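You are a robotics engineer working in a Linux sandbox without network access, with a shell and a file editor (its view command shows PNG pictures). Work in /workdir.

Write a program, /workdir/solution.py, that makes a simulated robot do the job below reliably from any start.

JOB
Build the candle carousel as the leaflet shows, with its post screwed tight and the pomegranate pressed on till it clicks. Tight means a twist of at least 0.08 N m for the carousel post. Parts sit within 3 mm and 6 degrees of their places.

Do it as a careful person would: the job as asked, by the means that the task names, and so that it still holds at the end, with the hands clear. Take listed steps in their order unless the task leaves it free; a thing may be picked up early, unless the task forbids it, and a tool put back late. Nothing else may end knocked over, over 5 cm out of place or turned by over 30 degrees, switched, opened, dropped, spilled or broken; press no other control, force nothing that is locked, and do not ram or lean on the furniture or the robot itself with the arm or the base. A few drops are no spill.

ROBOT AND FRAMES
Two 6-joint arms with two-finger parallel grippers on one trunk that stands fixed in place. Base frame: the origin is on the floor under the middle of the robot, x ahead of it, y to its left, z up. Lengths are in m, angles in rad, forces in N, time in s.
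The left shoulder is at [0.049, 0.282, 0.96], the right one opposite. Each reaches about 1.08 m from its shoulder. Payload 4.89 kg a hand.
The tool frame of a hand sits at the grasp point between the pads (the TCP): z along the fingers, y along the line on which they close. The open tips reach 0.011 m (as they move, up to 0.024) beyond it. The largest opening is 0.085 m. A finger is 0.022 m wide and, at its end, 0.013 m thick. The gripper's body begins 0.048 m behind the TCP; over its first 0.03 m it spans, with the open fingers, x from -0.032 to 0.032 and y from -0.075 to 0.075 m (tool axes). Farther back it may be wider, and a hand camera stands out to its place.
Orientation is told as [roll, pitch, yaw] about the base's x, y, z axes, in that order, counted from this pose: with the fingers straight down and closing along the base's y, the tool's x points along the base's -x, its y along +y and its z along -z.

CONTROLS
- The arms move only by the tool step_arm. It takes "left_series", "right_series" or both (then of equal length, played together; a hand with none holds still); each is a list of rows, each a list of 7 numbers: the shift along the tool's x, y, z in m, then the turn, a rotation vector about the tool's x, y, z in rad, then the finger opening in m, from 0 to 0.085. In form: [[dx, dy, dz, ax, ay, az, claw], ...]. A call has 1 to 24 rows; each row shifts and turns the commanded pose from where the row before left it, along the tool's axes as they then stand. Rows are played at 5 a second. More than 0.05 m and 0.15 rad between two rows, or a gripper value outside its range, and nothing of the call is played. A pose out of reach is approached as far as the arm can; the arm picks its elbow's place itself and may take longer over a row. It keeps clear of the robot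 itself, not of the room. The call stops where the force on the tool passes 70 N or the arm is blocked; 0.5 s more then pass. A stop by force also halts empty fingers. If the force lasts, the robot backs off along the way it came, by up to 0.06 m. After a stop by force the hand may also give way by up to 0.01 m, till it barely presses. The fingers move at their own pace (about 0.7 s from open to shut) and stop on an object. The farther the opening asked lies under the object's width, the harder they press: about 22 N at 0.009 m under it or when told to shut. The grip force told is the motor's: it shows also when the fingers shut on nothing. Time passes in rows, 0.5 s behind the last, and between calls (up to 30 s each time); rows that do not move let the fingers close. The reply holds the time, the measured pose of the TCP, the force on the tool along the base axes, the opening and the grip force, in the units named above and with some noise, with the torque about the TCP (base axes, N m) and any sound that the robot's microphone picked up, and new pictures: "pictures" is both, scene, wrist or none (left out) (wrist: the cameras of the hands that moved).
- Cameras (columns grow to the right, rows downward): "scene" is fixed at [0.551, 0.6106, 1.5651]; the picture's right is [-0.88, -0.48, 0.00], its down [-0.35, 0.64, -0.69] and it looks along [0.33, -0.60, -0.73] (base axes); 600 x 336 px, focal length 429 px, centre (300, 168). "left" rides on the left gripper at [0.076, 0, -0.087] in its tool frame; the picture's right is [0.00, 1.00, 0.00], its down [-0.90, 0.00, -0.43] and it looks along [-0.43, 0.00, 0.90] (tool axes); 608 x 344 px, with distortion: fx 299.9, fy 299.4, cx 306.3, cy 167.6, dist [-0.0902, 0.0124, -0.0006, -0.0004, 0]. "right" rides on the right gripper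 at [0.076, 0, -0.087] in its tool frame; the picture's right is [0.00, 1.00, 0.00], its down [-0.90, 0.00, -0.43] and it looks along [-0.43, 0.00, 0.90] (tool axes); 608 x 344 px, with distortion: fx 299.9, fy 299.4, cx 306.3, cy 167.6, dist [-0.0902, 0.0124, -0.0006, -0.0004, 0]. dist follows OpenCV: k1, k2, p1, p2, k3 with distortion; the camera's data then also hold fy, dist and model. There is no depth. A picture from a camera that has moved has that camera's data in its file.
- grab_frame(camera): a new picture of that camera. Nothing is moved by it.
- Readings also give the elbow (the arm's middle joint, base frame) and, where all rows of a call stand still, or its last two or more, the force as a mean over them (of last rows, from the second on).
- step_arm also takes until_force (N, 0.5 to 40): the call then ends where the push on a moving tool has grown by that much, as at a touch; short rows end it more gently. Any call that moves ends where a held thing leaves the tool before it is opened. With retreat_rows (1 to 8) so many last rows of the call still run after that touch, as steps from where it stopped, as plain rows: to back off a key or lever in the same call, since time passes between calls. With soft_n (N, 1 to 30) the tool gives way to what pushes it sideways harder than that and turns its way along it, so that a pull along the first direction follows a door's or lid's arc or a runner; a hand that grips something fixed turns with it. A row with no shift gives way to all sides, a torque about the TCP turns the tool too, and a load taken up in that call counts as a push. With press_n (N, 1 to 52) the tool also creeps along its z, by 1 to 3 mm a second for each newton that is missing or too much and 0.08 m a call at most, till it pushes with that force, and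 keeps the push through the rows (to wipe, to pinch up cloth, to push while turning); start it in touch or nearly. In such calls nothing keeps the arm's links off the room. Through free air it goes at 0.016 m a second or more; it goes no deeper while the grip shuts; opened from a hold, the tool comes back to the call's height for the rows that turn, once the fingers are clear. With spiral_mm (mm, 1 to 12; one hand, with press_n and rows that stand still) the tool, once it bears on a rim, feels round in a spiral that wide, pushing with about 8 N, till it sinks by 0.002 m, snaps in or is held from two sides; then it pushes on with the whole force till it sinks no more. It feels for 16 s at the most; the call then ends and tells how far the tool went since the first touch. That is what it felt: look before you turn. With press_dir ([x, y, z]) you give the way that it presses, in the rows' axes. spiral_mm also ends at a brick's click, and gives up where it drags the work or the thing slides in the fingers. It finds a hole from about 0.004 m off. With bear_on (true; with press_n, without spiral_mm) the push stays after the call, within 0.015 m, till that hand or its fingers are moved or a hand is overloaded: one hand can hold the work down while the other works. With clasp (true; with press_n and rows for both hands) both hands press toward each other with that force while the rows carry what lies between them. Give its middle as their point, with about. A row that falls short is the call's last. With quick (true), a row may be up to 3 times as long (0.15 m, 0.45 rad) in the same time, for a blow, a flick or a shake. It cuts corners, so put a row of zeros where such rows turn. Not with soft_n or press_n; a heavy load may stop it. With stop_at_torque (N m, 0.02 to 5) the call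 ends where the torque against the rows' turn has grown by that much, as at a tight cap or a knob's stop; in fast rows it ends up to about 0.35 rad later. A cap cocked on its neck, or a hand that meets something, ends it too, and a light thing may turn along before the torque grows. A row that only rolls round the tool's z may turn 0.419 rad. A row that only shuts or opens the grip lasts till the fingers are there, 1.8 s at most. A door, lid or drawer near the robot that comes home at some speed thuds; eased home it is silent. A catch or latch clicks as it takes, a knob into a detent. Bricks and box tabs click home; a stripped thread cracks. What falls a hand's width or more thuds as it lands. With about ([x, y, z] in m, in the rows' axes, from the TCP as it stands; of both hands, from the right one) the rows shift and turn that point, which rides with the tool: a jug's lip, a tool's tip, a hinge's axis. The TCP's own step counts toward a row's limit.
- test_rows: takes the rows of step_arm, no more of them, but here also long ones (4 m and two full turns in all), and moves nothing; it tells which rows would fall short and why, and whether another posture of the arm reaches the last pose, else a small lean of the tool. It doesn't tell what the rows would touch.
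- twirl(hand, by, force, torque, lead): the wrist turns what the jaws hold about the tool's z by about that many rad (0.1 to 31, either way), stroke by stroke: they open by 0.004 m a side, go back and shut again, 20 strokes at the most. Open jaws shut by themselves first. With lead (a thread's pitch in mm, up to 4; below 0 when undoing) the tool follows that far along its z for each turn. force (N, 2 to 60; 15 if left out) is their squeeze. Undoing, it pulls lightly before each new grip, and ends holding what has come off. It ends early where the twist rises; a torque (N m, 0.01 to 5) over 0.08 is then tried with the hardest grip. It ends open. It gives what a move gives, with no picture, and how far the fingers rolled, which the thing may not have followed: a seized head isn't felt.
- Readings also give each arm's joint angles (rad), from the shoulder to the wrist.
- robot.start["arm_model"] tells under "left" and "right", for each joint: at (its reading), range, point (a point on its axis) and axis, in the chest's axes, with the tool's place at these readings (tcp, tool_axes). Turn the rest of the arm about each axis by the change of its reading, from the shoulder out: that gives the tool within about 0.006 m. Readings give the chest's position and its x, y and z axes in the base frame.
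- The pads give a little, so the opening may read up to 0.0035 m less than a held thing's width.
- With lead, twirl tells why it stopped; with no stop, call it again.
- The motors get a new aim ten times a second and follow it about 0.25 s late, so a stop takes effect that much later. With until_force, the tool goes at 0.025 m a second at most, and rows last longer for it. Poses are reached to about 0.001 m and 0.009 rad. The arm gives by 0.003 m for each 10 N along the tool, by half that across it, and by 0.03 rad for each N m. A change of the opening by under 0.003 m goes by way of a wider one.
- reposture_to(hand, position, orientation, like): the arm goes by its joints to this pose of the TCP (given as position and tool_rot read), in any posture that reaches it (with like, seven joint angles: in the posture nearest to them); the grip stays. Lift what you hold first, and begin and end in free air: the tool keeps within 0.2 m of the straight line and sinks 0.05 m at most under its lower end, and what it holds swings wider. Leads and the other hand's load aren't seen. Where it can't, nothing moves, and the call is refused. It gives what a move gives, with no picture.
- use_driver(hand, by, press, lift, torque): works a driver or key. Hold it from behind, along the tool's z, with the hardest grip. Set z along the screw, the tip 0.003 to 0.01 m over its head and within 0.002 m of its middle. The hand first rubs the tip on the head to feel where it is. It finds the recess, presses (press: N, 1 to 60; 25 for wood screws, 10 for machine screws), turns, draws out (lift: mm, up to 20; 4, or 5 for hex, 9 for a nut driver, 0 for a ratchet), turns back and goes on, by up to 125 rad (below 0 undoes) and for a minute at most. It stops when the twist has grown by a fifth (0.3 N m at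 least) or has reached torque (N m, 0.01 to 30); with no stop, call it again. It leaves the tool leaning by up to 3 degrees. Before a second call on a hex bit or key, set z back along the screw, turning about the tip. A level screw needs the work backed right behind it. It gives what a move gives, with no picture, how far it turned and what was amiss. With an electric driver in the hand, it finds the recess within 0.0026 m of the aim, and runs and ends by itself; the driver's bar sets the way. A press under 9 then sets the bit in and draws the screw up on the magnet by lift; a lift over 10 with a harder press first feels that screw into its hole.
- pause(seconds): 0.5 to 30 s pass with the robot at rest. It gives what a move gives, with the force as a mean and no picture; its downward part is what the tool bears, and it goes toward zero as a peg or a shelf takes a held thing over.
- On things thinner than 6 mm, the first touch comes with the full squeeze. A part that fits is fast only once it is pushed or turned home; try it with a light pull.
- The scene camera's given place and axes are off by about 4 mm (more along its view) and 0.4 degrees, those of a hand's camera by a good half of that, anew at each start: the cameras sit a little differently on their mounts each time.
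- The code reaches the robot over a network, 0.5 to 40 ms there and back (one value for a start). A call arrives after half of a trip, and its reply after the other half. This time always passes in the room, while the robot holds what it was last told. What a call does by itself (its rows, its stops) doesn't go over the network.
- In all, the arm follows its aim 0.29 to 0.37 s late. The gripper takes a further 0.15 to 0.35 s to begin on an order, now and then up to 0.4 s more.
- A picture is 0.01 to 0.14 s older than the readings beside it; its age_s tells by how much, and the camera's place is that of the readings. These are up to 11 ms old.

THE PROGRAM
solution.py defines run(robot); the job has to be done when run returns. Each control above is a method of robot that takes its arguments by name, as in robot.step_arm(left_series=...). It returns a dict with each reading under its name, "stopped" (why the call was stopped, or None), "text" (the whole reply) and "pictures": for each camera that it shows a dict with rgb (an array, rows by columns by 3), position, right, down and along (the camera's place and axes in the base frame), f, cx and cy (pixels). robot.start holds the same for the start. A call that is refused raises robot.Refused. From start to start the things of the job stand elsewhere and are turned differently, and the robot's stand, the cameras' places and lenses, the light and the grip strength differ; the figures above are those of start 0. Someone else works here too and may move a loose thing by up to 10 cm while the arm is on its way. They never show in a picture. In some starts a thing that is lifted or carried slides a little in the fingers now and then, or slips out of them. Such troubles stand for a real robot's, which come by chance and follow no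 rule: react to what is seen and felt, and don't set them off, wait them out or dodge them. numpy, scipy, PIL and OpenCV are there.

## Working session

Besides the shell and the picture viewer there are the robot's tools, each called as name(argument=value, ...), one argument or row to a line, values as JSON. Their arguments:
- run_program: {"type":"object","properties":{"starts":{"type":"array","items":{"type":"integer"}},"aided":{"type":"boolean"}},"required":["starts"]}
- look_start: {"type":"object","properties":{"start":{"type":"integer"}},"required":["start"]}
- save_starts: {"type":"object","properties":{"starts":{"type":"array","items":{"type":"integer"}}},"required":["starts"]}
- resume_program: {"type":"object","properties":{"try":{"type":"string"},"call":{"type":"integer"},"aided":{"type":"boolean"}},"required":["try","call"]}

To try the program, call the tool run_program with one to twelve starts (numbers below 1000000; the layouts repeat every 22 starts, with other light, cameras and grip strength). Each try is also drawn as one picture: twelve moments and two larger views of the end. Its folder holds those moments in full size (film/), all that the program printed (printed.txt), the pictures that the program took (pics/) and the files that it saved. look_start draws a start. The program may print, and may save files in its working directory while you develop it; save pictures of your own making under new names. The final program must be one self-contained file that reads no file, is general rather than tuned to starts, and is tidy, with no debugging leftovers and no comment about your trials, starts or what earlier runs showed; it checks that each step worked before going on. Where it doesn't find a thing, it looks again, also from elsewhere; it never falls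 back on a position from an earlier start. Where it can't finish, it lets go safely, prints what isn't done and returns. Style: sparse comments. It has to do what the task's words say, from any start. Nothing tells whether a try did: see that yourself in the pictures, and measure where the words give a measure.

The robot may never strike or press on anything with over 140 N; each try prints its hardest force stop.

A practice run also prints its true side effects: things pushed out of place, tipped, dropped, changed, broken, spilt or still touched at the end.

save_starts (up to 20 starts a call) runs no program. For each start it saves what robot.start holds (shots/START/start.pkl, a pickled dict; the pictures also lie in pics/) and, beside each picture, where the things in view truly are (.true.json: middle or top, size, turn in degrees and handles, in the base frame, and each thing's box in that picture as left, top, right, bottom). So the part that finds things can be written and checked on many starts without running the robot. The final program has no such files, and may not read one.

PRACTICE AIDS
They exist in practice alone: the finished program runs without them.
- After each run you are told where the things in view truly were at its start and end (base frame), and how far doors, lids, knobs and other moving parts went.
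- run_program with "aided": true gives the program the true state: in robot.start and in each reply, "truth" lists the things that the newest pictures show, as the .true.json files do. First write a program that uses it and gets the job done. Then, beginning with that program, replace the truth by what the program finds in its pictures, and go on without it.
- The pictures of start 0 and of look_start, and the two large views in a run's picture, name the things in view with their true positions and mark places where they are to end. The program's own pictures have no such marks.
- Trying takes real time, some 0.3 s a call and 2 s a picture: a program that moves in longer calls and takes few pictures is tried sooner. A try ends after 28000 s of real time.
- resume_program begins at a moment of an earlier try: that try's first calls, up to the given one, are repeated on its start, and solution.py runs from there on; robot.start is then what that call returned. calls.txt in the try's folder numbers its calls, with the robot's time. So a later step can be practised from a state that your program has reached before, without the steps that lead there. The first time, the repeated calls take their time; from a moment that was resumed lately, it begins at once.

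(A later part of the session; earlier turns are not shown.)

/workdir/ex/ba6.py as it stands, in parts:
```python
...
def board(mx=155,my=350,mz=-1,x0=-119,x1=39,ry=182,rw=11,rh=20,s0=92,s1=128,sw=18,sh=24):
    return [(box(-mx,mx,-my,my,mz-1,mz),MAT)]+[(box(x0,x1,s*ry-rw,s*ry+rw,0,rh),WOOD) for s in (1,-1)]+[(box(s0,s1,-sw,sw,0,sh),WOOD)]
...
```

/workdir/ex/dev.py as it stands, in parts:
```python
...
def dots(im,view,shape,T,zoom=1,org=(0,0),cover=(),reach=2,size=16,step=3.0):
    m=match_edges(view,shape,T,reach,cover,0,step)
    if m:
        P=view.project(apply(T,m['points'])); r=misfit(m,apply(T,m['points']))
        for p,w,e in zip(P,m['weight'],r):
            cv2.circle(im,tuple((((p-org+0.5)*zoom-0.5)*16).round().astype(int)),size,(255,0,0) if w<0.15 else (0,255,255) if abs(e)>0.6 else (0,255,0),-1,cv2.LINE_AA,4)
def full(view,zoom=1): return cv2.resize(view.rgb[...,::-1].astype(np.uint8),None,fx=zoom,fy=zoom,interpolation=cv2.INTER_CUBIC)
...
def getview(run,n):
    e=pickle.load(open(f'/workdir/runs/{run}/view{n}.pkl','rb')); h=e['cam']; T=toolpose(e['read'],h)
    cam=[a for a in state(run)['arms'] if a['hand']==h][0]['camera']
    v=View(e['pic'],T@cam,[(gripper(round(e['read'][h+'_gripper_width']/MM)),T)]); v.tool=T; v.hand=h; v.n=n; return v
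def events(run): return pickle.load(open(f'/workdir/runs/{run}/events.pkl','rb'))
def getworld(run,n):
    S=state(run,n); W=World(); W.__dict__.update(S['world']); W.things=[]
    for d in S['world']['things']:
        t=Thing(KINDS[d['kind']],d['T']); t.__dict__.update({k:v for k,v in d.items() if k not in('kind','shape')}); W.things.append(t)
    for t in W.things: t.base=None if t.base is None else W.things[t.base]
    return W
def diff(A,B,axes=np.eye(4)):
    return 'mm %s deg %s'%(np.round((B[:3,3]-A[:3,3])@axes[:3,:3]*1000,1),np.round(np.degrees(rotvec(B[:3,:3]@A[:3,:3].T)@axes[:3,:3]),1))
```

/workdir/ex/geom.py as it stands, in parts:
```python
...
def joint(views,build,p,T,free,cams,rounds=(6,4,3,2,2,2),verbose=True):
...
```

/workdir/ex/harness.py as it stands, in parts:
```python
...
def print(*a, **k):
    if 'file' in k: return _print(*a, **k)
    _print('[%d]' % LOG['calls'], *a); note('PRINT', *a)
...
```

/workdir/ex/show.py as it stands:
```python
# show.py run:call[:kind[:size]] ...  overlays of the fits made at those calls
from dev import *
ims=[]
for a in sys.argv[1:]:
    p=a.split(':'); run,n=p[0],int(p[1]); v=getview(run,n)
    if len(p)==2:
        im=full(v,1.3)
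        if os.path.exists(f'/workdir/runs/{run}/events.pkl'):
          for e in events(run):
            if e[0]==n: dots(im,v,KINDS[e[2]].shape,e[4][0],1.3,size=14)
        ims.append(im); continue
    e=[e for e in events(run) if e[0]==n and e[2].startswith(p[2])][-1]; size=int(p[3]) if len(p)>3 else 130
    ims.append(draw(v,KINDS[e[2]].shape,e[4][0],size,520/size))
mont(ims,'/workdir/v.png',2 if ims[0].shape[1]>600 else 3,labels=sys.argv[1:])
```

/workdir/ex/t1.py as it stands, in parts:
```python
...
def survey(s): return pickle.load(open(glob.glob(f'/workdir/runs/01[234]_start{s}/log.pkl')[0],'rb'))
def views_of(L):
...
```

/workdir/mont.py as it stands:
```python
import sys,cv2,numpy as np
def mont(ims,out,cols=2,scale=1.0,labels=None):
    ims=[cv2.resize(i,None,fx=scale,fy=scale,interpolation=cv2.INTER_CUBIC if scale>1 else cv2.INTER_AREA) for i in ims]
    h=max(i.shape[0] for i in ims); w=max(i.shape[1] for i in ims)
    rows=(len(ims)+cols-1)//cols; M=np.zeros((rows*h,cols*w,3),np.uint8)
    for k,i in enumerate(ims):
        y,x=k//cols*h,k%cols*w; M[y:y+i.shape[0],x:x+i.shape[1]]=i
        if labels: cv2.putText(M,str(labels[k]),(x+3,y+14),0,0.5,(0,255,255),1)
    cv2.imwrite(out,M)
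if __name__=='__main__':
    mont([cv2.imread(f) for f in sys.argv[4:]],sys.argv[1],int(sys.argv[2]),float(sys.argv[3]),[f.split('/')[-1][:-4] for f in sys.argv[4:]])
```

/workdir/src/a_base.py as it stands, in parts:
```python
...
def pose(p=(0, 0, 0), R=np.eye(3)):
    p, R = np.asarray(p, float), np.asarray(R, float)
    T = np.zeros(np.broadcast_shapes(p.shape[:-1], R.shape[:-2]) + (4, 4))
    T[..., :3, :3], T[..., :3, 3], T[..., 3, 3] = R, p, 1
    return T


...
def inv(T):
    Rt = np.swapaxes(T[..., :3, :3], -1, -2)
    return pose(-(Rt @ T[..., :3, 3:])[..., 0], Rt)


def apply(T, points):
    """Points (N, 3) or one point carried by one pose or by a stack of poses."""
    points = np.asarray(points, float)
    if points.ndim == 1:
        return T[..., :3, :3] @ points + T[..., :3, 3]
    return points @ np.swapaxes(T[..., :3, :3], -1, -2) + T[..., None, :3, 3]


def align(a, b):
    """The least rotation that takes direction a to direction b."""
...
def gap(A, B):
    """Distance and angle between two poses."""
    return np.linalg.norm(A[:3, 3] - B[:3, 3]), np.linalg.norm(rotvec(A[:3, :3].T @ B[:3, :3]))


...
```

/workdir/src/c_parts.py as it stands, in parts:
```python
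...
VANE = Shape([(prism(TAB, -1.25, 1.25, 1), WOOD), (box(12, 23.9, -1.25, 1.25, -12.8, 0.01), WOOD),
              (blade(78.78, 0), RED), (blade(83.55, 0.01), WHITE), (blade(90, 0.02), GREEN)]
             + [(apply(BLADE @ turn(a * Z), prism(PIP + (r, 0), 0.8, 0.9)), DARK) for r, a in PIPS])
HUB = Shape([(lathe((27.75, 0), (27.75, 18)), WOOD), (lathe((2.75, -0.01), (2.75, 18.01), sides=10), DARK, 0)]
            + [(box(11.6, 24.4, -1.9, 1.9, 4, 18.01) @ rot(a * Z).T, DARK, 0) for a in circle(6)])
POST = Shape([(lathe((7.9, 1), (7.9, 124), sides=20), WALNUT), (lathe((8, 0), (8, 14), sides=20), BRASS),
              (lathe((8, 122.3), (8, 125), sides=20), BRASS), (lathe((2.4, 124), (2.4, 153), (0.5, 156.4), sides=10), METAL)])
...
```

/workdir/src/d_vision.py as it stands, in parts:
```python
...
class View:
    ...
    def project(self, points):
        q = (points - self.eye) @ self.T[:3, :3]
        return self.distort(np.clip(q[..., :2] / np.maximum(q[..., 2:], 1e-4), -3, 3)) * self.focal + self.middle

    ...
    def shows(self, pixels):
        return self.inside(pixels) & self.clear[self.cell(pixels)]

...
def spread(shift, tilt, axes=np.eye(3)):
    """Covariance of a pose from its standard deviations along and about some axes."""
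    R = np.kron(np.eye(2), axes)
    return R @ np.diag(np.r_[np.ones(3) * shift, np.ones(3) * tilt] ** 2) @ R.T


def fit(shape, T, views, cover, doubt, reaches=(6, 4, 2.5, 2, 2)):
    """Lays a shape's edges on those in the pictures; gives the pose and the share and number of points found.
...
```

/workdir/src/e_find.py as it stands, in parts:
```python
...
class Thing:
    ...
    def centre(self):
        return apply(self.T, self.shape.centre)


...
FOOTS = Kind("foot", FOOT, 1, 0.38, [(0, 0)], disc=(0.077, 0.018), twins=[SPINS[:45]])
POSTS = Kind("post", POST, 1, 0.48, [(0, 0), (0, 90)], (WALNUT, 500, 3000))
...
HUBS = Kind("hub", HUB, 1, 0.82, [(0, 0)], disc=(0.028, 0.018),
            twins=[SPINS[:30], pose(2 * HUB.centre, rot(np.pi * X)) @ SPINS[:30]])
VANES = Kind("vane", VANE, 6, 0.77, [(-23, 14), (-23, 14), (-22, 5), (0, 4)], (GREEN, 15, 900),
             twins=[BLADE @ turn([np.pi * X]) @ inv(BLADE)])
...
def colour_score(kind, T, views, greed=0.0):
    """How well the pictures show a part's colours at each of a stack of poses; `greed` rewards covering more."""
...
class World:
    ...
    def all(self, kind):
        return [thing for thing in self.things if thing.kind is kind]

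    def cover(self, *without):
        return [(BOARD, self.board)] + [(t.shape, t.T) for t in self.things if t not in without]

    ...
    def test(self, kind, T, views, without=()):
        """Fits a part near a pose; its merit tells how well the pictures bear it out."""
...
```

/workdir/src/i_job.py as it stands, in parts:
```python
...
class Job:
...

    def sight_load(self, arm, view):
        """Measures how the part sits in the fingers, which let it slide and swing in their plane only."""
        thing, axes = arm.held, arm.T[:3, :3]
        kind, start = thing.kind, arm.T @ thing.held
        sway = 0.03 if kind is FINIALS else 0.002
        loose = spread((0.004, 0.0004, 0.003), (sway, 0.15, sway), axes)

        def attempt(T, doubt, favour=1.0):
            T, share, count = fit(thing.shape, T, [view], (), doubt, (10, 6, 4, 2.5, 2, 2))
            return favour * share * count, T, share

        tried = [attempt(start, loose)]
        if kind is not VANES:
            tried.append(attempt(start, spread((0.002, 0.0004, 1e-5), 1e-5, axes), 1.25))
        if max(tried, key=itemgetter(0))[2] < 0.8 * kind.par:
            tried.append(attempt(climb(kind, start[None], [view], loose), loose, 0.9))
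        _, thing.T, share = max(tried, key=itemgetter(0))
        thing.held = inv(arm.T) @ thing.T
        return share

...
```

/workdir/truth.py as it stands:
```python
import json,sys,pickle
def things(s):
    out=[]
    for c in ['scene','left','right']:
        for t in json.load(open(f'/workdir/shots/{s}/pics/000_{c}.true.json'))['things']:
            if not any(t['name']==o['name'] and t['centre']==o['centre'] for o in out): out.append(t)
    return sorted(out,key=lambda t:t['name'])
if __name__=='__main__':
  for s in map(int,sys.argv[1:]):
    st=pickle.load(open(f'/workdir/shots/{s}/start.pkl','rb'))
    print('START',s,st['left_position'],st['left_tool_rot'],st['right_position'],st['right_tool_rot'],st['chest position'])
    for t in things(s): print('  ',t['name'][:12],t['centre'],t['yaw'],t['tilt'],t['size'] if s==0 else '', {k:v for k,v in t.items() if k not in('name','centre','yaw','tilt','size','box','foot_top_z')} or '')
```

View /workdir/runs/017_start16/film.png

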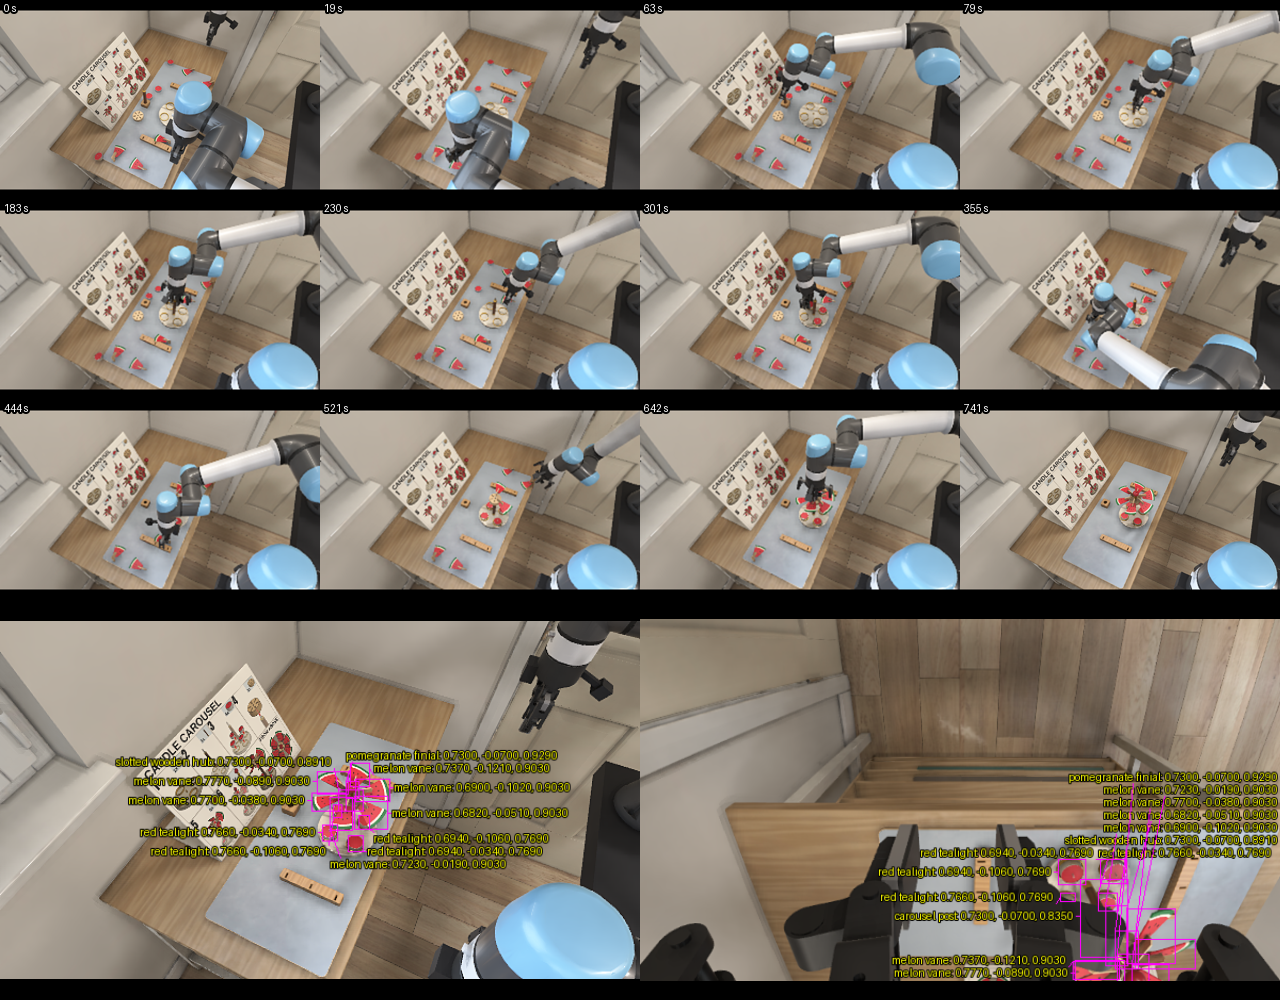

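```bash
cd /workdir/ex; cat > q1.py <<'E'
from dev import *
run='017_start16'
for n in (113,131,133,153,154,168,185,206,233,262,277):
    W=getworld(run,n+ (2 if n==131 else 0)); v=getview(run,n); hub=W.all(HUBS)[0]
    T,s,c=fit(HUB,hub.T,[v],W.cover(hub),spread(0.003,0.1))
    foot=W.all(FOOTS)[0]
    print(n,'hub',round(s,2),int(c),diff(foot.T@pose(0.125*Z),pose(T[:3,3],align(Z,T[:3,2])@foot.T[:3,:3])))
    for t in W.all(VANES):
        if t.centre[2]>0.85:
            P,s,c=fit(VANE,t.T,[v],W.cover(t),spread(0.003,0.05))
            seats=T@VANES.joint.seats; k=np.argmin([gap(S,P)[1] for S in seats])
            if c>60: print('     vane',k,round(s,2),int(c),diff(seats[k]@pose((0.018,0,-0.0128)),P@pose((0.018,0,-0.0128)),seats[k]),'centre',(apply(inv(seats[k]@pose(VANE.centre))@P,VANE.centre)*1000).round(1))
print(VANE.centre)
E
python q1.py
```

```text
113 hub 0.95 154 mm [ 1.1  0.2 -1.2] deg [-0.1 -0.6 -0. ]
131 hub 0.95 58 mm [-0.3  0.9  1. ] deg [ 2.  -0.3 -0. ]
     vane 2 0.92 236 mm [-0.6 -0.4  1.2] deg [-2.2  4.6  0.4] centre [ 0.6  0.4 -1.5]
133 hub 0.91 105 mm [ 0.5  1.5 -0.2] deg [ 2.7 -0.5  0. ]
     vane 2 0.91 233 mm [ 0.6 -1.2  2.2] deg [-2.3  1.9 -0.5] centre [ 1.1 -0.8  1.1]
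153 hub 0.91 69 mm [0.8 0.3 0.2] deg [-0.1 -0.5 -0. ]
     vane 0 0.91 257 mm [-0.1 -0.9  1.6] deg [-0.5  3.  -2.5] centre [ 0.7 -2.3 -0.1]
     vane 2 0.95 89 mm [-0.9 -0.5  1.4] deg [-1.1  3.2 -0.7] centre [-0.1 -0.6 -0.5]
154 hub 0.96 79 mm [ 0.6  1.2 -0.3] deg [ 0.4  0.3 -0. ]
     vane 0 0.93 96 mm [-1.2  0.6  2.4] deg [ 0.8  3.5 -2.4] centre [-0.3 -1.   0.3]
     vane 2 0.82 230 mm [ 0.4 -0.8  2.1] deg [-1.7  3.  -0.1] centre [ 1.2 -0.4  0.3]
168 hub 0.92 76 mm [0.5 1.2 0.1] deg [-0.4 -0.8 -0. ]
     vane 0 0.92 102 mm [-1.1  0.5  2.9] deg [0.7 2.8 0.1] centre [-0.3  0.4  1.3]
     vane 2 0.85 239 mm [-0.1 -0.7  1.2] deg [-2.5  3.8 -1.4] centre [ 0.9 -0.8 -1. ]
185 hub 0.92 55 mm [0.1 0.6 0.6] deg [-1.1  0.6 -0. ]
     vane 0 0.96 78 mm [-0.7 -0.9  1.8] deg [-0.9  4.3 -0.4] centre [ 0.4 -0.9 -0.7]
     vane 4 0.91 229 mm [-0.4 -0.5  1.7] deg [-1.2  3.5 -0.1] centre [ 0.5 -0.2 -0.4]
     vane 2 0.94 83 mm [-1.  -0.6  2.1] deg [-0.4  5.1 -0.6] centre [ 0.3 -0.8 -0.8]
206 hub 0.9 35 mm [ 0.6  1.3 -0.3] deg [-0.2  0.2 -0. ]
     vane 0 0.94 197 mm [-0.1 -0.4  1.6] deg [ 0.1  3.6 -0.8] centre [ 0.9 -0.9 -0.5]
     vane 4 0.86 68 mm [-1.2  0.4  2.2] deg [ 0.1  3.4 -1.2] centre [-0.3 -0.3  0.2]
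     vane 2 0.95 273 mm [-0.3 -1.4  2.5] deg [ 0.5  4.6 -0.4] centre [ 0.9 -1.8 -0.2]
     vane 1 0.9 249 mm [ 0.2 -0.9  1.7] deg [-1.9  3.7 -0.2] centre [ 1.2 -0.5 -0.5]
233 hub 0.72 22 mm [-0.2  0.1  0.2] deg [ 1.1  2.  -0. ]
     vane 0 0.91 263 mm [-0.4 -1.   1.3] deg [0.7 6.1 0.6] centre [ 1.1 -0.8 -2.3]
     vane 4 0.93 201 mm [-0.   0.1  1.2] deg [-3.   2.5  0.5] centre [ 0.6  1.3 -0.2]
     vane 1 0.95 99 mm [-1.5 -0.9  2.5] deg [1.  4.9 0.3] centre [-0.2 -0.9 -0.4]
     vane 5 0.86 240 mm [ 0.1 -0.9  0.9] deg [-2.9  4.5  0.3] centre [ 1.3  0.  -1.8]
262 hub 0.79 58 mm [0.3 0.8 0.8] deg [ 0.6 -1.4 -0. ]
     vane 0 0.83 114 mm [ 0.1 -1.4  0.7] deg [ 0.5  1.  -0.7] centre [ 0.4 -2.   0.1]
     vane 4 0.93 217 mm [-0.6 -0.1  1.1] deg [-0.5  5.2 -1.2] centre [ 0.7 -0.7 -2. ]
     vane 2 0.96 243 mm [-1.3 -1.   2.2] deg [-1.4  3.3 -1.2] centre [-0.4 -1.3  0.3]
     vane 3 0.92 186 mm [-0.7 -0.7  0.8] deg [-1.7  4.2 -2.5] centre [ 0.4 -1.7 -1.7]
     vane 1 0.95 319 mm [-0.7 -1.   2.2] deg [-1.2  2.6 -0.8] centre [ 0.  -1.2  0.6]
     vane 5 0.92 236 mm [-0.5 -0.9  1.2] deg [ 1.1  4.4 -1.3] centre [ 0.7 -1.9 -1.3]
277 hub 0.68 25 mm [-0.2  0.9  0.9] deg [-0.6  0.8  0. ]
     vane 0 0.8 139 mm [-0.8 -1.1  0.9] deg [-0.1  4.2 -3.7] centre [ 0.3 -3.3 -1.6]
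     vane 4 0.95 122 mm [-2.1 -1.6  1.8] deg [-0.5  2.5 -4.4] centre [-1.5 -4.   0.3]
     vane 2 0.89 219 mm [ 0.  -2.   0.4] deg [ 0.1  3.5 -3.8] centre [ 0.9 -4.2 -1.7]
     vane 3 0.89 183 mm [-1.1 -3.2  2.5] deg [ 1.9  3.7 -4.2] centre [-0.2 -6.1  0.2]
     vane 1 0.89 223 mm [-0.5 -1.6 -0.3] deg [-0.8  4.3 -3.5] centre [ 0.6 -3.4 -2.8]
     vane 5 0.79 90 mm [ 1.1 -3.3 -1.1] deg [-0.4  2.1 -2.7] centre [ 1.7 -4.7 -2.3]
[0.051 0.    0.004]
```

```bash
cd /workdir/ex; cat t1.py; cat p2.py; ls /workdir/runs | head -80 | tr '\n' ' '; python ../truth.py 7 9 18 | grep -E "START|vane"| cut -c1-100
```

```text
from dev import *
import truth
def survey(s): return pickle.load(open(glob.glob(f'/workdir/runs/01[234]_start{s}/log.pkl')[0],'rb'))
def views_of(L):
    cams={}
    for e in L[:2]:
        cams[e['cam']],q=padmount([x['pic'] for x in L if x['cam']==e['cam']])
    V=[]
    for e in L:
        T=toolpose(e['read'],e['cam'])
        V.append(View(e['pic'],T@cams[e['cam']],[(gripper(round(e['read'][e['cam']+'_gripper_width']/MM)),T)]))
    return V
NAME={'carousel post':'post','melon vane':'vane','pomegranate finial':'pomegranate','red tealight':'tealight','slotted wooden hub':'hub'}
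def tname(t):
    n=t['name']
    return NAME.get(n,'foot' if n.startswith('marble') else None)
def report(W,s,verbose=True):
    tr=[t for t in truth.things(s) if tname(t)]
    used=set()
    for th in W.things:
        if th.kind is LEAFLETS: continue
        c=th.centre
        if th.kind is TEALIGHTS: c=apply(th.T,(0,0,0.012))
        if th.kind is FOOTS: c=apply(th.T,(0,0,-0.004))
        if th.kind is FOOTS and not any(tname(t)=='foot' for t in tr): continue
        cand=[(np.linalg.norm(np.array(t['centre'])-c),k) for k,t in enumerate(tr) if tname(t)==th.kind.name]
        d,k=min(cand) if cand else (9,None)
        tilt=np.degrees(between(th.T[:3,2],Z)); yaw=np.degrees(np.arctan2(th.T[1,0],th.T[0,0]))
        ok=d<0.01
        if ok: used.add(k)
        if verbose or not ok or abs(tilt-tr[k]['tilt'])>(3 if th.kind is not TEALIGHTS else 4) or th.merit<0.72: print('  %-11s'%th.kind.name,c,'err',(c-tr[k]['centre'])*1000 if ok else 'NONE','tilt %.0f/%s yaw %.0f/%s'%(tilt,tr[k]['tilt'] if ok else '',yaw,tr[k]['yaw'] if ok else ''),'merit %.2f'%getattr(th,'merit',-1))
    for k,t in enumerate(tr):
        if k not in used: print('  MISSED',t['name'],t['centre'],t['yaw'],t['tilt'])
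if __name__=='__main__':
  for s in map(int,sys.argv[1:]):
    L=survey(s); t0=time.process_time(); V=views_of(L); pass
    W=World(); W.find_board(V[2:]); W.find_leaflet(V); W.unknown_height=0
    W.admit(W.test(POSTS,W.board@pose((0.11,0,0)),V[2:]))
    for kinds in ([FOOTS],[VANES],[TEALIGHTS,FINIALS],[HUBS],[POSTS]):
        W.search(kinds,V)
    print('start',s,'z %.1f'%(W.board[2,3]*1000-739),'%.0fs'%(time.process_time()-t0),end=';'); pickle.dump((W.board,[(t.kind.name,t.T) for t in W.things]),open(f'/workdir/runs/world{s}.pkl','wb'))
    report(W,s,len(sys.argv)==2)
    ims=[]
    for v in V[2:]:
        im=full(v)
        for th in W.things: wire(im,v,th.shape,th.T)
        ims.append(im)
    mont(ims,'/workdir/v.png',2)
from dev import *

def world(s):
    W=World(); W.board,th=pickle.load(open(f'/workdir/runs/world{s}.pkl','rb')); W.things=[Thing(KINDS[n],T) for n,T in th]
    for t in W.all(TEALIGHTS):
        if t.T[2,2]>0.985: t.T=W.rested(TEALIGHTS,t.T)
    return W
def arms(s):
    st=pickle.load(open(f'/workdir/shots/{s}/start.pkl','rb')); A=[Arm(None,h,dict(st)) for h in HANDS]
    for a in A: a.busy=False
    return A
def gname(k):
    g=VANES.grips; T=g.after[k]; p=apply(T,(0,0,fingertip(g.width)-0.005))*1000
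    return 'x%.0f z%.0f p%.0f %s s%.1f'%(p[0],p[2],np.degrees(np.arctan2(T[0,2],-T[2,2])),'F' if T[0,0]<0 else '',gap(T,g.before[k])[1])
if __name__=='__main__':
  print([gname(k) for k in range(0,len(VANES.grips.cost),4)])
  for s in map(int,sys.argv[1:]):
    W=world(s); A=arms(s); t0=time.process_time()
    for kind in (POSTS,TEALIGHTS,HUBS):
        for t,seat in zip(W.all(kind),W.all(kind.joint.base)[0].T@kind.joint.seats): t.T=seat
    seats=W.all(HUBS)[0].T@VANES.joint.seats
    pl=[rate_places(Space(W,a,o,W.all(VANES)+W.all(HUBS)),VANES,seats,VANES.grips.after)[0] for a,o in (A,A[::-1])]
    print('\nL',s,end=': ')
    for t in W.all(VANES):
        c=np.array([rate_picks(Space(W,a,o,[t]),VANES,t.T)[0][:,None]+p for (a,o),p in zip((A,A[::-1]),pl)])
        h,k,j=np.unravel_index(c.argmin(),c.shape)
        if c.min()>1.5: print('[',t.centre[:2],'%.0f'%np.degrees(np.arcsin(t.T[2,1])),'LR'[h],gname(k),'%.1f]'%c.min(),end=' ')
    print('%.1fs'%(time.process_time()-t0),end='')
002_start5 004_start0 005_start5 006_start1 006_start27 006_start5 007_start27 008_start27 009_start27 010_start27 011_start27 012_start0 012_start13 012_start15 012_start16 012_start2 012_start21 012_start7 012_start9 013_start1 013_start10 013_start3 013_start4 013_start5 013_start6 013_start8 014_start11 014_start12 014_start14 014_start17 014_start18 014_start19 014_start20 015_start0 015_start10 016_start0 017_start0 017_start10 017_start16 017_start21 close0.pkl close5.pkl world0.pkl world1.pkl world10.pkl world11.pkl world12.pkl world13.pkl world14.pkl world15.pkl world16.pkl world17.pkl world18.pkl world19.pkl world2.pkl world20.pkl world21.pkl world3.pkl world4.pkl world5.pkl world6.pkl world7.pkl world8.pkl world9.pkl START 7 [0.534, 0.1701, 1.0393] [0.0, 0.0, 0.0] [0.66, -0.2777, 1.0872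] [0.0, 0.0, 0.0] [-0.0001, -0
   melon vane [0.818, 0.337, 0.748] -176.0 27  
   melon vane [0.611, 0.255, 0.747] 97.0 109  
   melon vane [0.866, 0.238, 0.748] -132.0 27  
   melon vane [0.657, -0.22, 0.743] -6.0 23  
   melon vane [0.906, -0.071, 0.748] -153.0 27  
   melon vane [0.81, -0.186, 0.759] -90.0 4  
START 9 [0.663, 0.3522, 0.9841] [0.0, 0.0, 0.0] [0.5347, -0.1681, 1.0347] [0.0, 0.0, 0.0] [-0.0001, 
   melon vane [0.646, 0.26, 0.745] 142.0 37  
   melon vane [0.921, 0.2, 0.748] 86.0 27  
   melon vane [0.801, 0.37, 0.746] 27.0 40  
   melon vane [0.684, -0.105, 0.748] 136.0 27  
   melon vane [0.848, -0.32, 0.749] -175.0 90  
   melon vane [0.825, -0.2, 0.754] 77.0 8  
START 18 [0.6188, 0.2625, 1.0645] [0.0, 0.0, 0.0] [0.6836, -0.3841, 1.0184] [-0.002, 0.0, 0.0] [0.00
   melon vane [0.745, 0.343, 0.748] -156.0 27  
   melon vane [0.652, 0.162, 0.748] -100.0 27  
   melon vane [0.971, 0.357, 0.741] -130.0 37  
   melon vane [0.648, -0.177, 0.749] -4.0 6  
   melon vane [0.991, -0.239, 0.739] 123.0 27  
   melon vane [0.861, -0.168, 0.748] 51.0 27  
```

```bash
cd /workdir/ex; cat > q2.py <<'E'
from t1 import *
ims=[]
for s,p in ((7,(0.611,0.255,0.747)),(9,(0.848,-0.32,0.749)),(18,(0.971,0.357,0.741))):
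    V=views_of(survey(s)); p=np.array(p)
    V=[v for v in V if v.shows(v.project(p))]; V.sort(key=lambda v:np.linalg.norm(v.eye-p))
    for v in (V*3)[:3]:
        c=v.project(p); ims.append(cv2.resize(cv2.getRectSubPix(v.rgb[...,::-1].astype(np.uint8),(130,110),tuple(c)),None,fx=3.5,fy=3.5,interpolation=cv2.INTER_CUBIC))
mont(ims,'/workdir/v.png',3)
E
python q2.py
```

```text
(no output)
```

View /workdir/v.png

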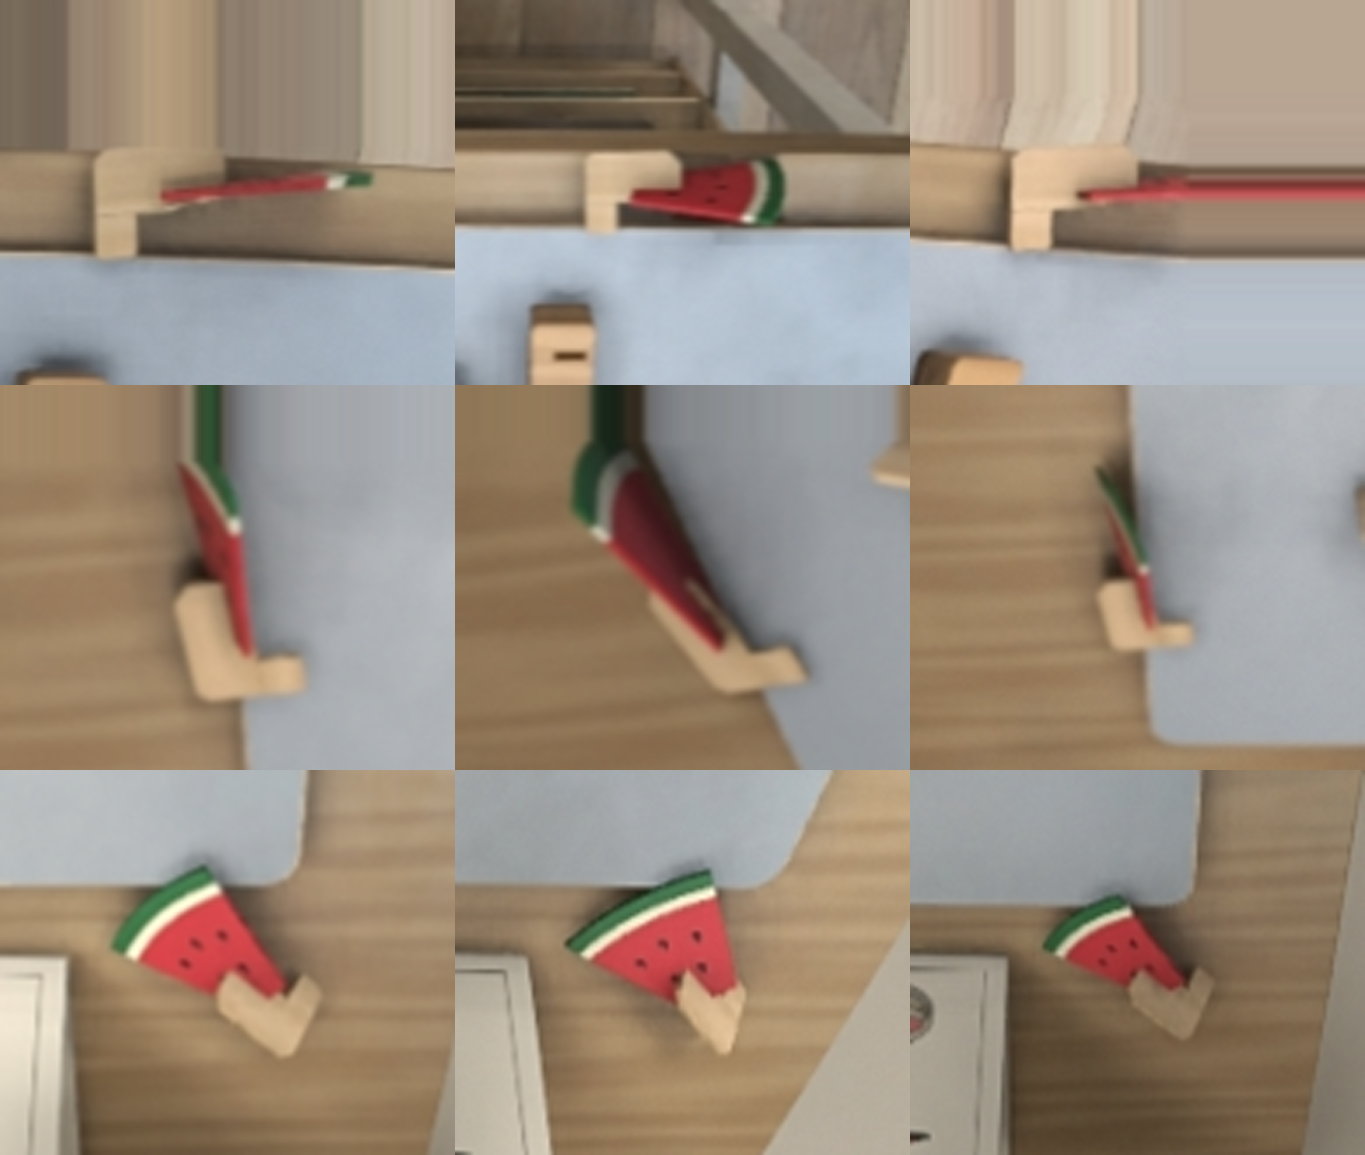

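```bash
cd /workdir/ex; cat > q3.py <<'E'
from dev import *
for run in ('017_start0','017_start10','017_start16','017_start21'):
    E=[e for e in events(run) if e[1]=='sight_load']
    for (n,k),g in itertools.groupby(E,key=lambda e:(e[0],e[2])):
        g=list(g)
        if k in('post','hub','pomegranate'):
            v=getview(run,n)
            print(run[4:],n,k,' | '.join('%.2f %3.0f %s'%(e[4][1],e[4][2],diff(e[3],e[4][0],v.tool)) for e in g).replace('  ',' '))
E
python q3.py | sed 's/  */ /g'; python show.py 017_start21:18:post:200 017_start21:19:post:200 017_start0:19:post:200 017_start0:142 017_start0:151
```

```text
start0 18 post 0.83 128 mm [-0.2 0.1 -0.6] deg [-0.1 -0.4 0. ] | 0.83 130 mm [-0.4 0.1 -0. ] deg [-0. 0. 0.]
start0 19 post 0.87 133 mm [ 0.5 0. -3. ] deg [-0.1 1.3 0. ] | 0.91 142 mm [ 0. -0. -0.] deg [-0. 0. 0.]
start0 134 hub 0.42 88 mm [-2.3 -0. 1.8] deg [-0. -0. 0.] | 0.39 82 mm [-1. -0. 0.] deg [ 0. -0. -0.] | 0.17 39 mm [-0.8 0.5 -1. ] deg [-0. -8. 0.]
start0 135 hub 0.40 84 mm [-0.9 -0.1 1.3] deg [ 0. 0.3 -0. ] | 0.42 87 mm [-0.1 -0. 0. ] deg [ 0. 0. -0.] | 0.13 26 mm [-2.8 0.6 2.6] deg [ 0. 0.7 -0. ]
start10 17 post 0.77 115 mm [-0.1 0.1 -0.6] deg [-0. 1.4 0. ] | 0.76 112 mm [-0.5 0. 0. ] deg [-0. -0. 0.]
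start10 18 post 0.74 109 mm [-0.1 0. 1.4] deg [-0.1 2.3 0. ] | 0.76 110 mm [-0. -0. 0.] deg [-0. -0. 0.]
start10 106 hub 0.48 120 mm [-0.4 -0. 0.5] deg [0. 0. 0.] | 0.47 118 mm [-0. -0. 0.] deg [ 0. -0. -0.] | 0.30 69 mm [-0.5 -0.3 -6.4] deg [ -0. -11.6 0. ]
start10 107 hub 0.47 115 mm [-0.3 0. 0.5] deg [ 0. -0.3 -0. ] | 0.46 115 mm [0. 0. 0.] deg [ 0. -0. -0.] | 0.16 39 mm [-0.1 0.1 1.2] deg [-0. 5.5 0. ]
start16 19 post 0.82 108 mm [-0.2 -0. -1.9] deg [-0. 0.9 0. ] | 0.79 106 mm [-0.6 -0. 0. ] deg [ 0. -0. -0.]
start16 20 post 0.85 115 mm [ 0.4 0. -1.7] deg [-0. 0.9 0. ] | 0.84 114 mm [-0. -0. 0.] deg [ 0. -0. -0.]
start16 104 hub 0.84 168 mm [-1.5 0. 1.6] deg [-0. -0.6 0. ] | 0.75 155 mm [-0.1 0.1 0. ] deg [-0. -0. 0.]
start16 105 hub 0.87 178 mm [-1.7 -0.1 2. ] deg [-0. -0.7 0. ] | 0.75 158 mm [-0. -0. 0.] deg [-0. -0. 0.]
start16 271 pomegranate 0.73 68 mm [ 0.2 0.1 -0.5] deg [ 0. -1.2 -0.1] | 0.69 63 mm [0.2 0.1 0. ] deg [-0. -0. 0.]
start16 272 pomegranate 0.60 56 mm [ 0.1 0.2 -0.6] deg [-0.4 -1.1 0.3] | 0.62 57 mm [0. 0. 0.] deg [-0. -0. 0.]
start21 17 post 0.71 83 mm [-1.3 0.1 4.2] deg [0. 1.8 0. ] | 0.63 73 mm [0.1 0.1 0. ] deg [ 0. -0. 0.]
start21 18 post 0.71 84 mm [-0.6 -0.1 1.7] deg [-0. 0.4 0. ] | 0.73 86 mm [0.1 0. 0. ] deg [-0. -0. 0.]
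start21 19 post 0.65 80 mm [-1.8 -0.4 3. ] deg [-0. 0.3 0. ] | 0.62 73 mm [-0.2 -0.4 0. ] deg [-0. -0. -0.]
```

View /workdir/v.png

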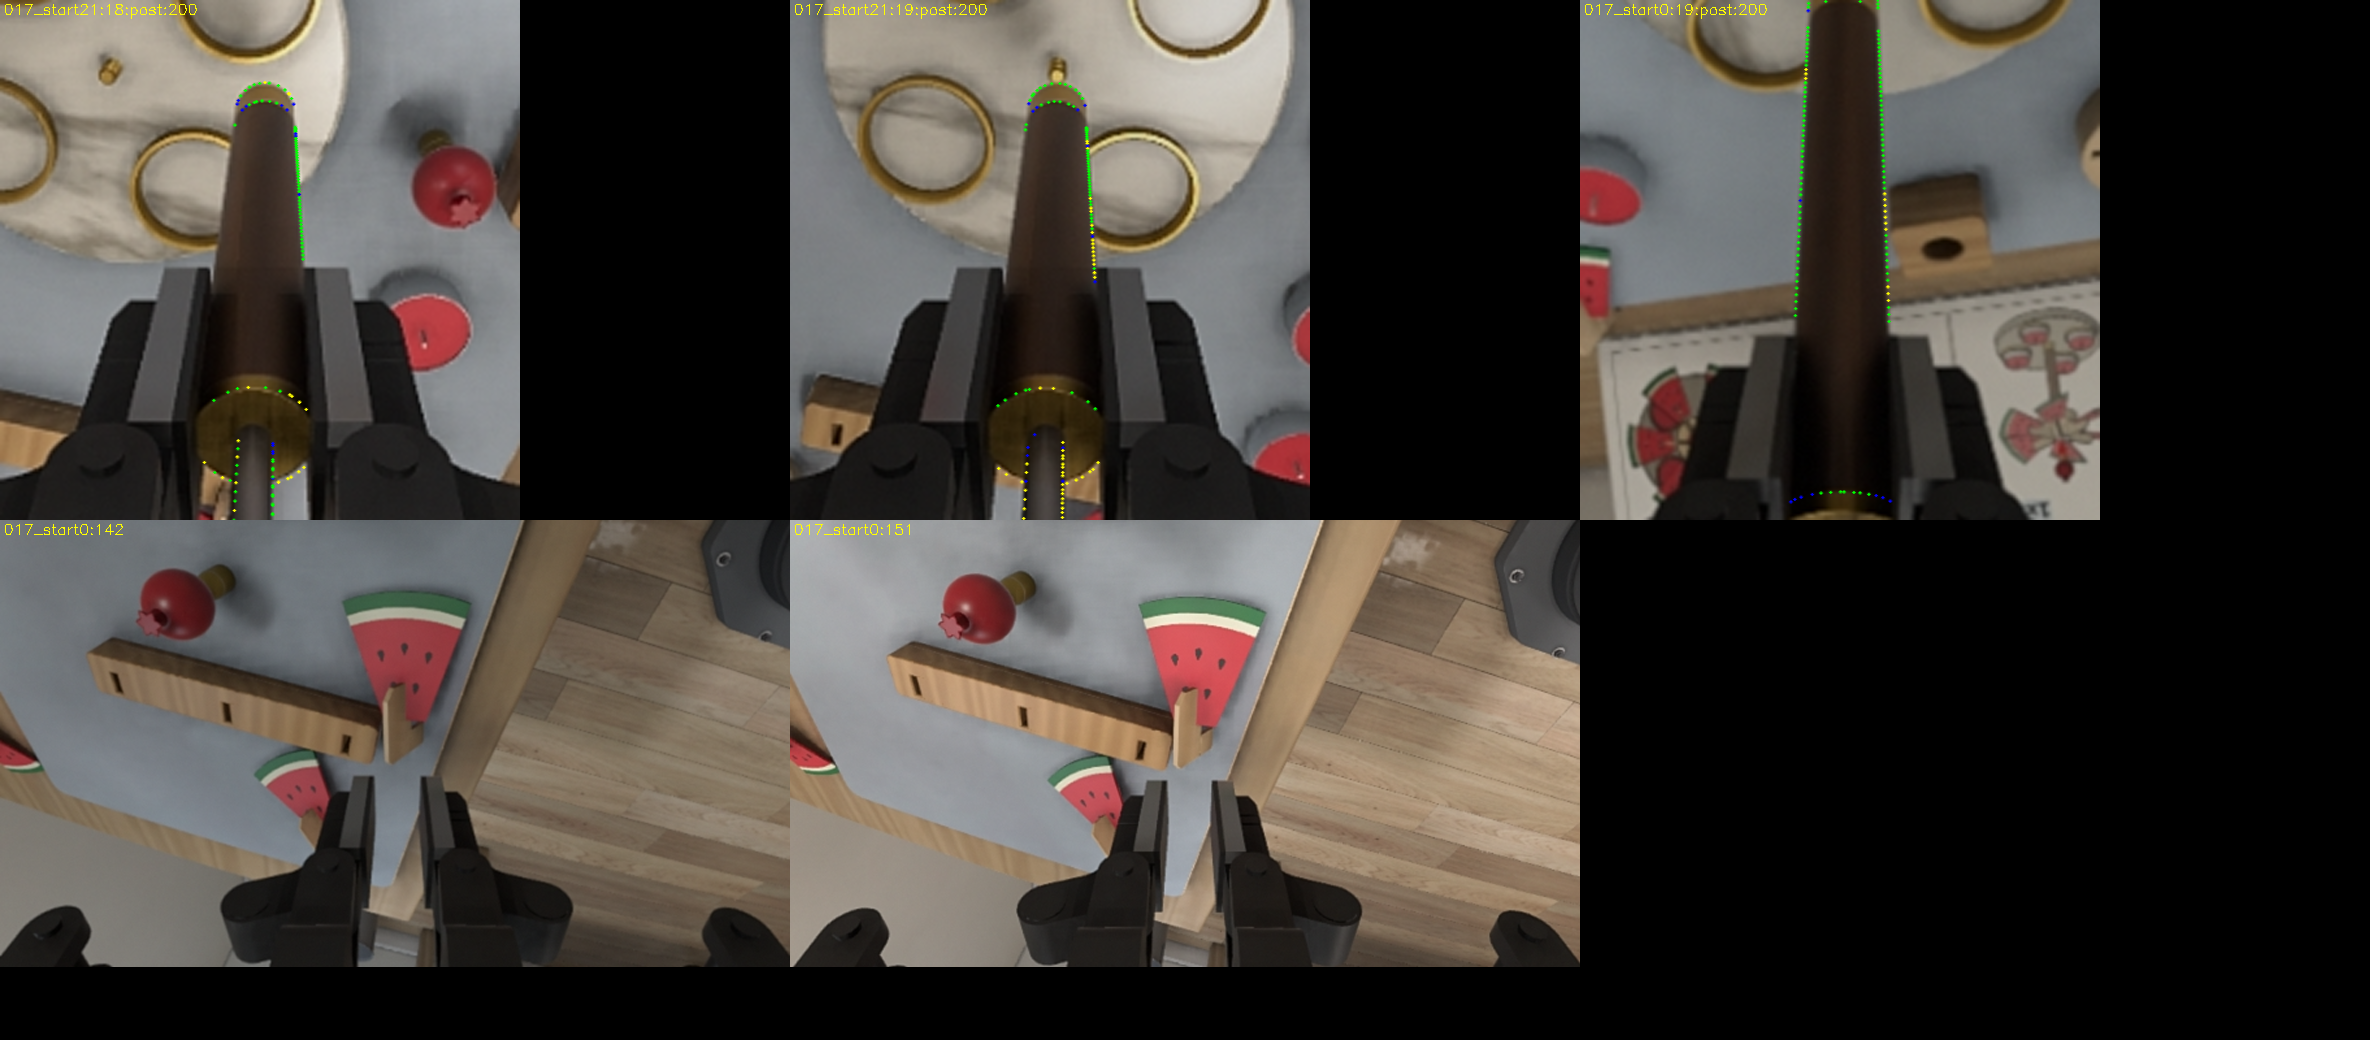

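```bash
cd /workdir/ex; cut -c1-130 ../runs/017_start21/notes.txt | sed 's/  */ /g' | tail -22; cat > q4.py <<'E'
from dev import *
run='017_start21'; W=getworld(run,42); p=W.all(POSTS)[0]; print(p.centre, W.board[:3,3])
ims=[]
for n in (29,30,31,38,39,40):
    v=getview(run,n); im=full(v); dots(im,v,POST,p.T,size=14); ims.append(im)
mont(ims,'/workdir/v.png',2)
E
python q4.py
```

```text
[10] take post [0.824 0.017 0.818] tilt 0 left grip 4 pitch 0 skew 0.0
[11] refit post True offset 0.5
[17] load 0.71 mm [-1.3 0.1 4.2] deg [0. 1.8 0. ]
[17] base foot 0.85 mm [ 0.6 -0.2 0. ] deg [0. 0. 0.1]
[18] load 0.73 mm [0.1 0. 0. ] deg [-0. -0. 0.]
[18] base foot 0.82 mm [-0.1 -0.2 0. ] deg [ 0. -0. -0.1]
[19] load 0.62 mm [-0.2 -0.4 0. ] deg [-0. -0. -0.]
[25] insert post True calls 6 end mm [ 0.4 -2.9 0.1] deg [-0.1 0.1 0.1]
[27] verify post share 0.79 n 67 mm [-0.1 -1.6 -0.2] deg [ -0.2 0.4 105. ]
[29] verify post share 0.47 n 74 mm [-0.3 -0.9 -0.7] deg [ 0.2 0.1 105. ]
[29] refit post True offset 4.1
[29] PRINT a post doesn't sit in its place
[29] take post [ 0.706 -0.099 0.835] tilt 0 right grip 4 pitch 0 skew 0.0
[30] refit post False offset 0.0
[30] PRINT things near a post aren't where they were
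[41] found post [0.623 0.055 0.75 ] tilt 105 merit 1.08
[41] PRINT no grip suits a post
[41] PRINT no grip suits a post
[41] PRINT no grip suits a post
[42] PRINT cpu 53 s, time 138.3
[0.623 0.055 0.75 ] [ 0.746 -0.06   0.739]
```

View /workdir/v.png

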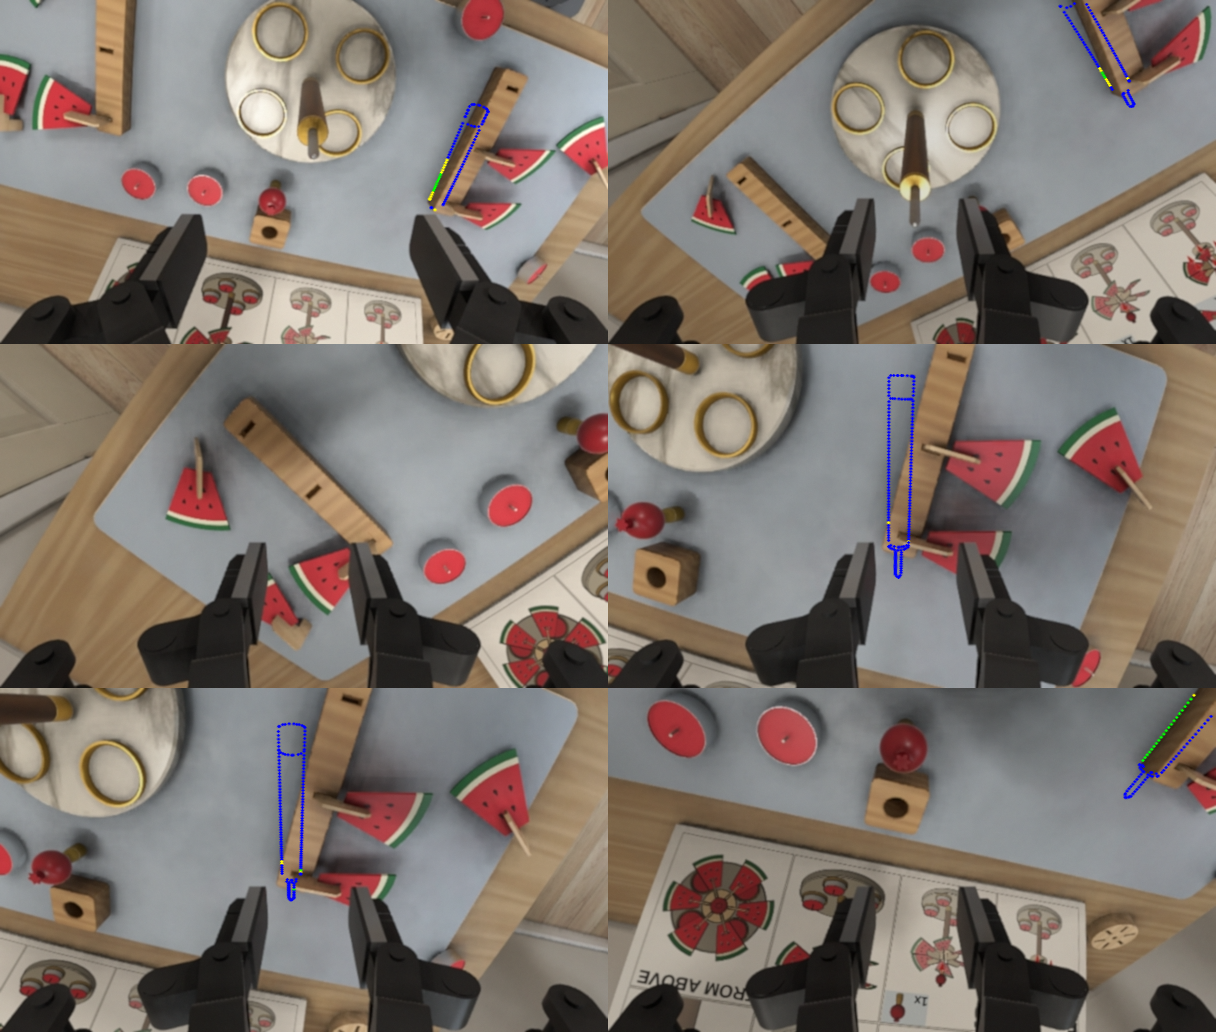

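```bash
cd /workdir/ex; cat > q5.py <<'E'
from dev import *
import re
for run in ('017_start0','017_start10','017_start16','017_start21'):
    out=[]
    L=open(f'/workdir/runs/{run}/notes.txt').read().splitlines()
    for a,b in zip(L,L[1:]):
        m=re.match(r'\[(\d+)\] take (\w+) \[(.*?)\]',a); k=re.match(r'\[(\d+)\]\s+refit',b)
        if m and k:
            W=getworld(run,int(m[1])); c=np.array(m[3].split(),float); t=min(W.things,key=lambda t:np.linalg.norm(t.centre-c)); v=getview(run,int(k[1]))
            f=W.test(t.kind,t.T,[v],[t]); out.append('%s %.2f/%.2f'%(t.kind.name[:3],f.merit,colour_score(t.kind,f.T[None],[v])[0]))
    print(run,*out)
# stable rests of a vane
tab=np.vstack([VANE.solids[0][0],VANE.solids[1][0]])
parts=[VANE.solids[0][0],VANE.solids[1][0],VANE.solids[4][0]]
def vc(P):
    h=ConvexHull(P); o=P.mean(0); v=np.abs(np.linalg.det(P[h.simplices]-o))/6; return v.sum(),(v@(P[h.simplices].sum(1)+o)/4)/v.sum()
m=[vc(P) for P in parts]; com=sum(v*c for v,c in m)/sum(v for v,c in m); print(com*1000)
h=ConvexHull(VANE.corners)
for s,e in zip(h.simplices,h.equations):
    p=com-e[:3]*(e[:3]@com+e[3]); A=VANE.corners[s]; w=np.linalg.lstsq(np.vstack([A.T,np.ones(3)*0.05]),np.r_[p,0.05],rcond=None)[0]
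    if w.min()>-0.02:
        up=-e[:3]; print('up',up,'roll %.0f pitch %.0f'%(np.degrees(np.arctan2(up[1],up[2])),np.degrees(-np.arcsin(up[0]))),'h %.1f'%(-1000*(e[:3]@com+e[3])),w.round(2))
E
python q5.py
```

```text
017_start0 pos 1.01/0.61 tea 1.08/0.93 tea 1.08/0.94 tea 1.07/0.92 tea 1.07/0.93 hub 0.94/0.82 van 1.09/0.91 van 1.10/0.91 van 1.10/0.91
017_start10 pos 1.03/0.64 tea 1.09/0.95 tea 1.07/0.92 tea 0.97/0.90 tea 0.97/0.94 hub 0.90/0.80 van 1.10/0.90
017_start16 pos 1.22/0.66 tea 1.05/0.94 tea 1.06/0.92 tea 0.91/0.90 tea 1.06/0.92 hub 0.93/0.84 van 1.07/0.86 van 1.07/0.87 van 0.93/0.86 van 0.96/0.87 van 1.10/0.90 van 1.09/0.89 van 1.10/0.91 van 1.09/0.90 van 0.99/0.78 pom 1.06/0.73
017_start21 pos 1.26/0.68 pos 0.55/0.44
[51.298  0.     5.548]
up [-0.     0.712 -0.702] roll 135 pitch 0 h 11.0 [0.16 0.57 0.27]
up [-0.281  0.414 -0.866] roll 154 pitch 16 h 11.3 [0.13 0.09 0.78]
up [-0.228 -0.393  0.891] roll -24 pitch 13 h 10.6 [0.39 0.06 0.55]
up [ 0.267 -0.953  0.144] roll -81 pitch -15 h 14.3 [0.52 0.14 0.34]
up [ 0.305 -0.92  -0.246] roll -105 pitch -18 h 15.6 [ 0.34  0.67 -0.01]
up [1. 0. 0.] roll 0 pitch -90 h 39.3 [0.5  0.15 0.35]
up [-0.999  0.036  0.015] roll 68 pitch 88 h 38.7 [-0.02  0.18  0.84]
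up [-0.999 -0.036 -0.015] roll -112 pitch 88 h 38.7 [ 0.27  0.75 -0.02]
```

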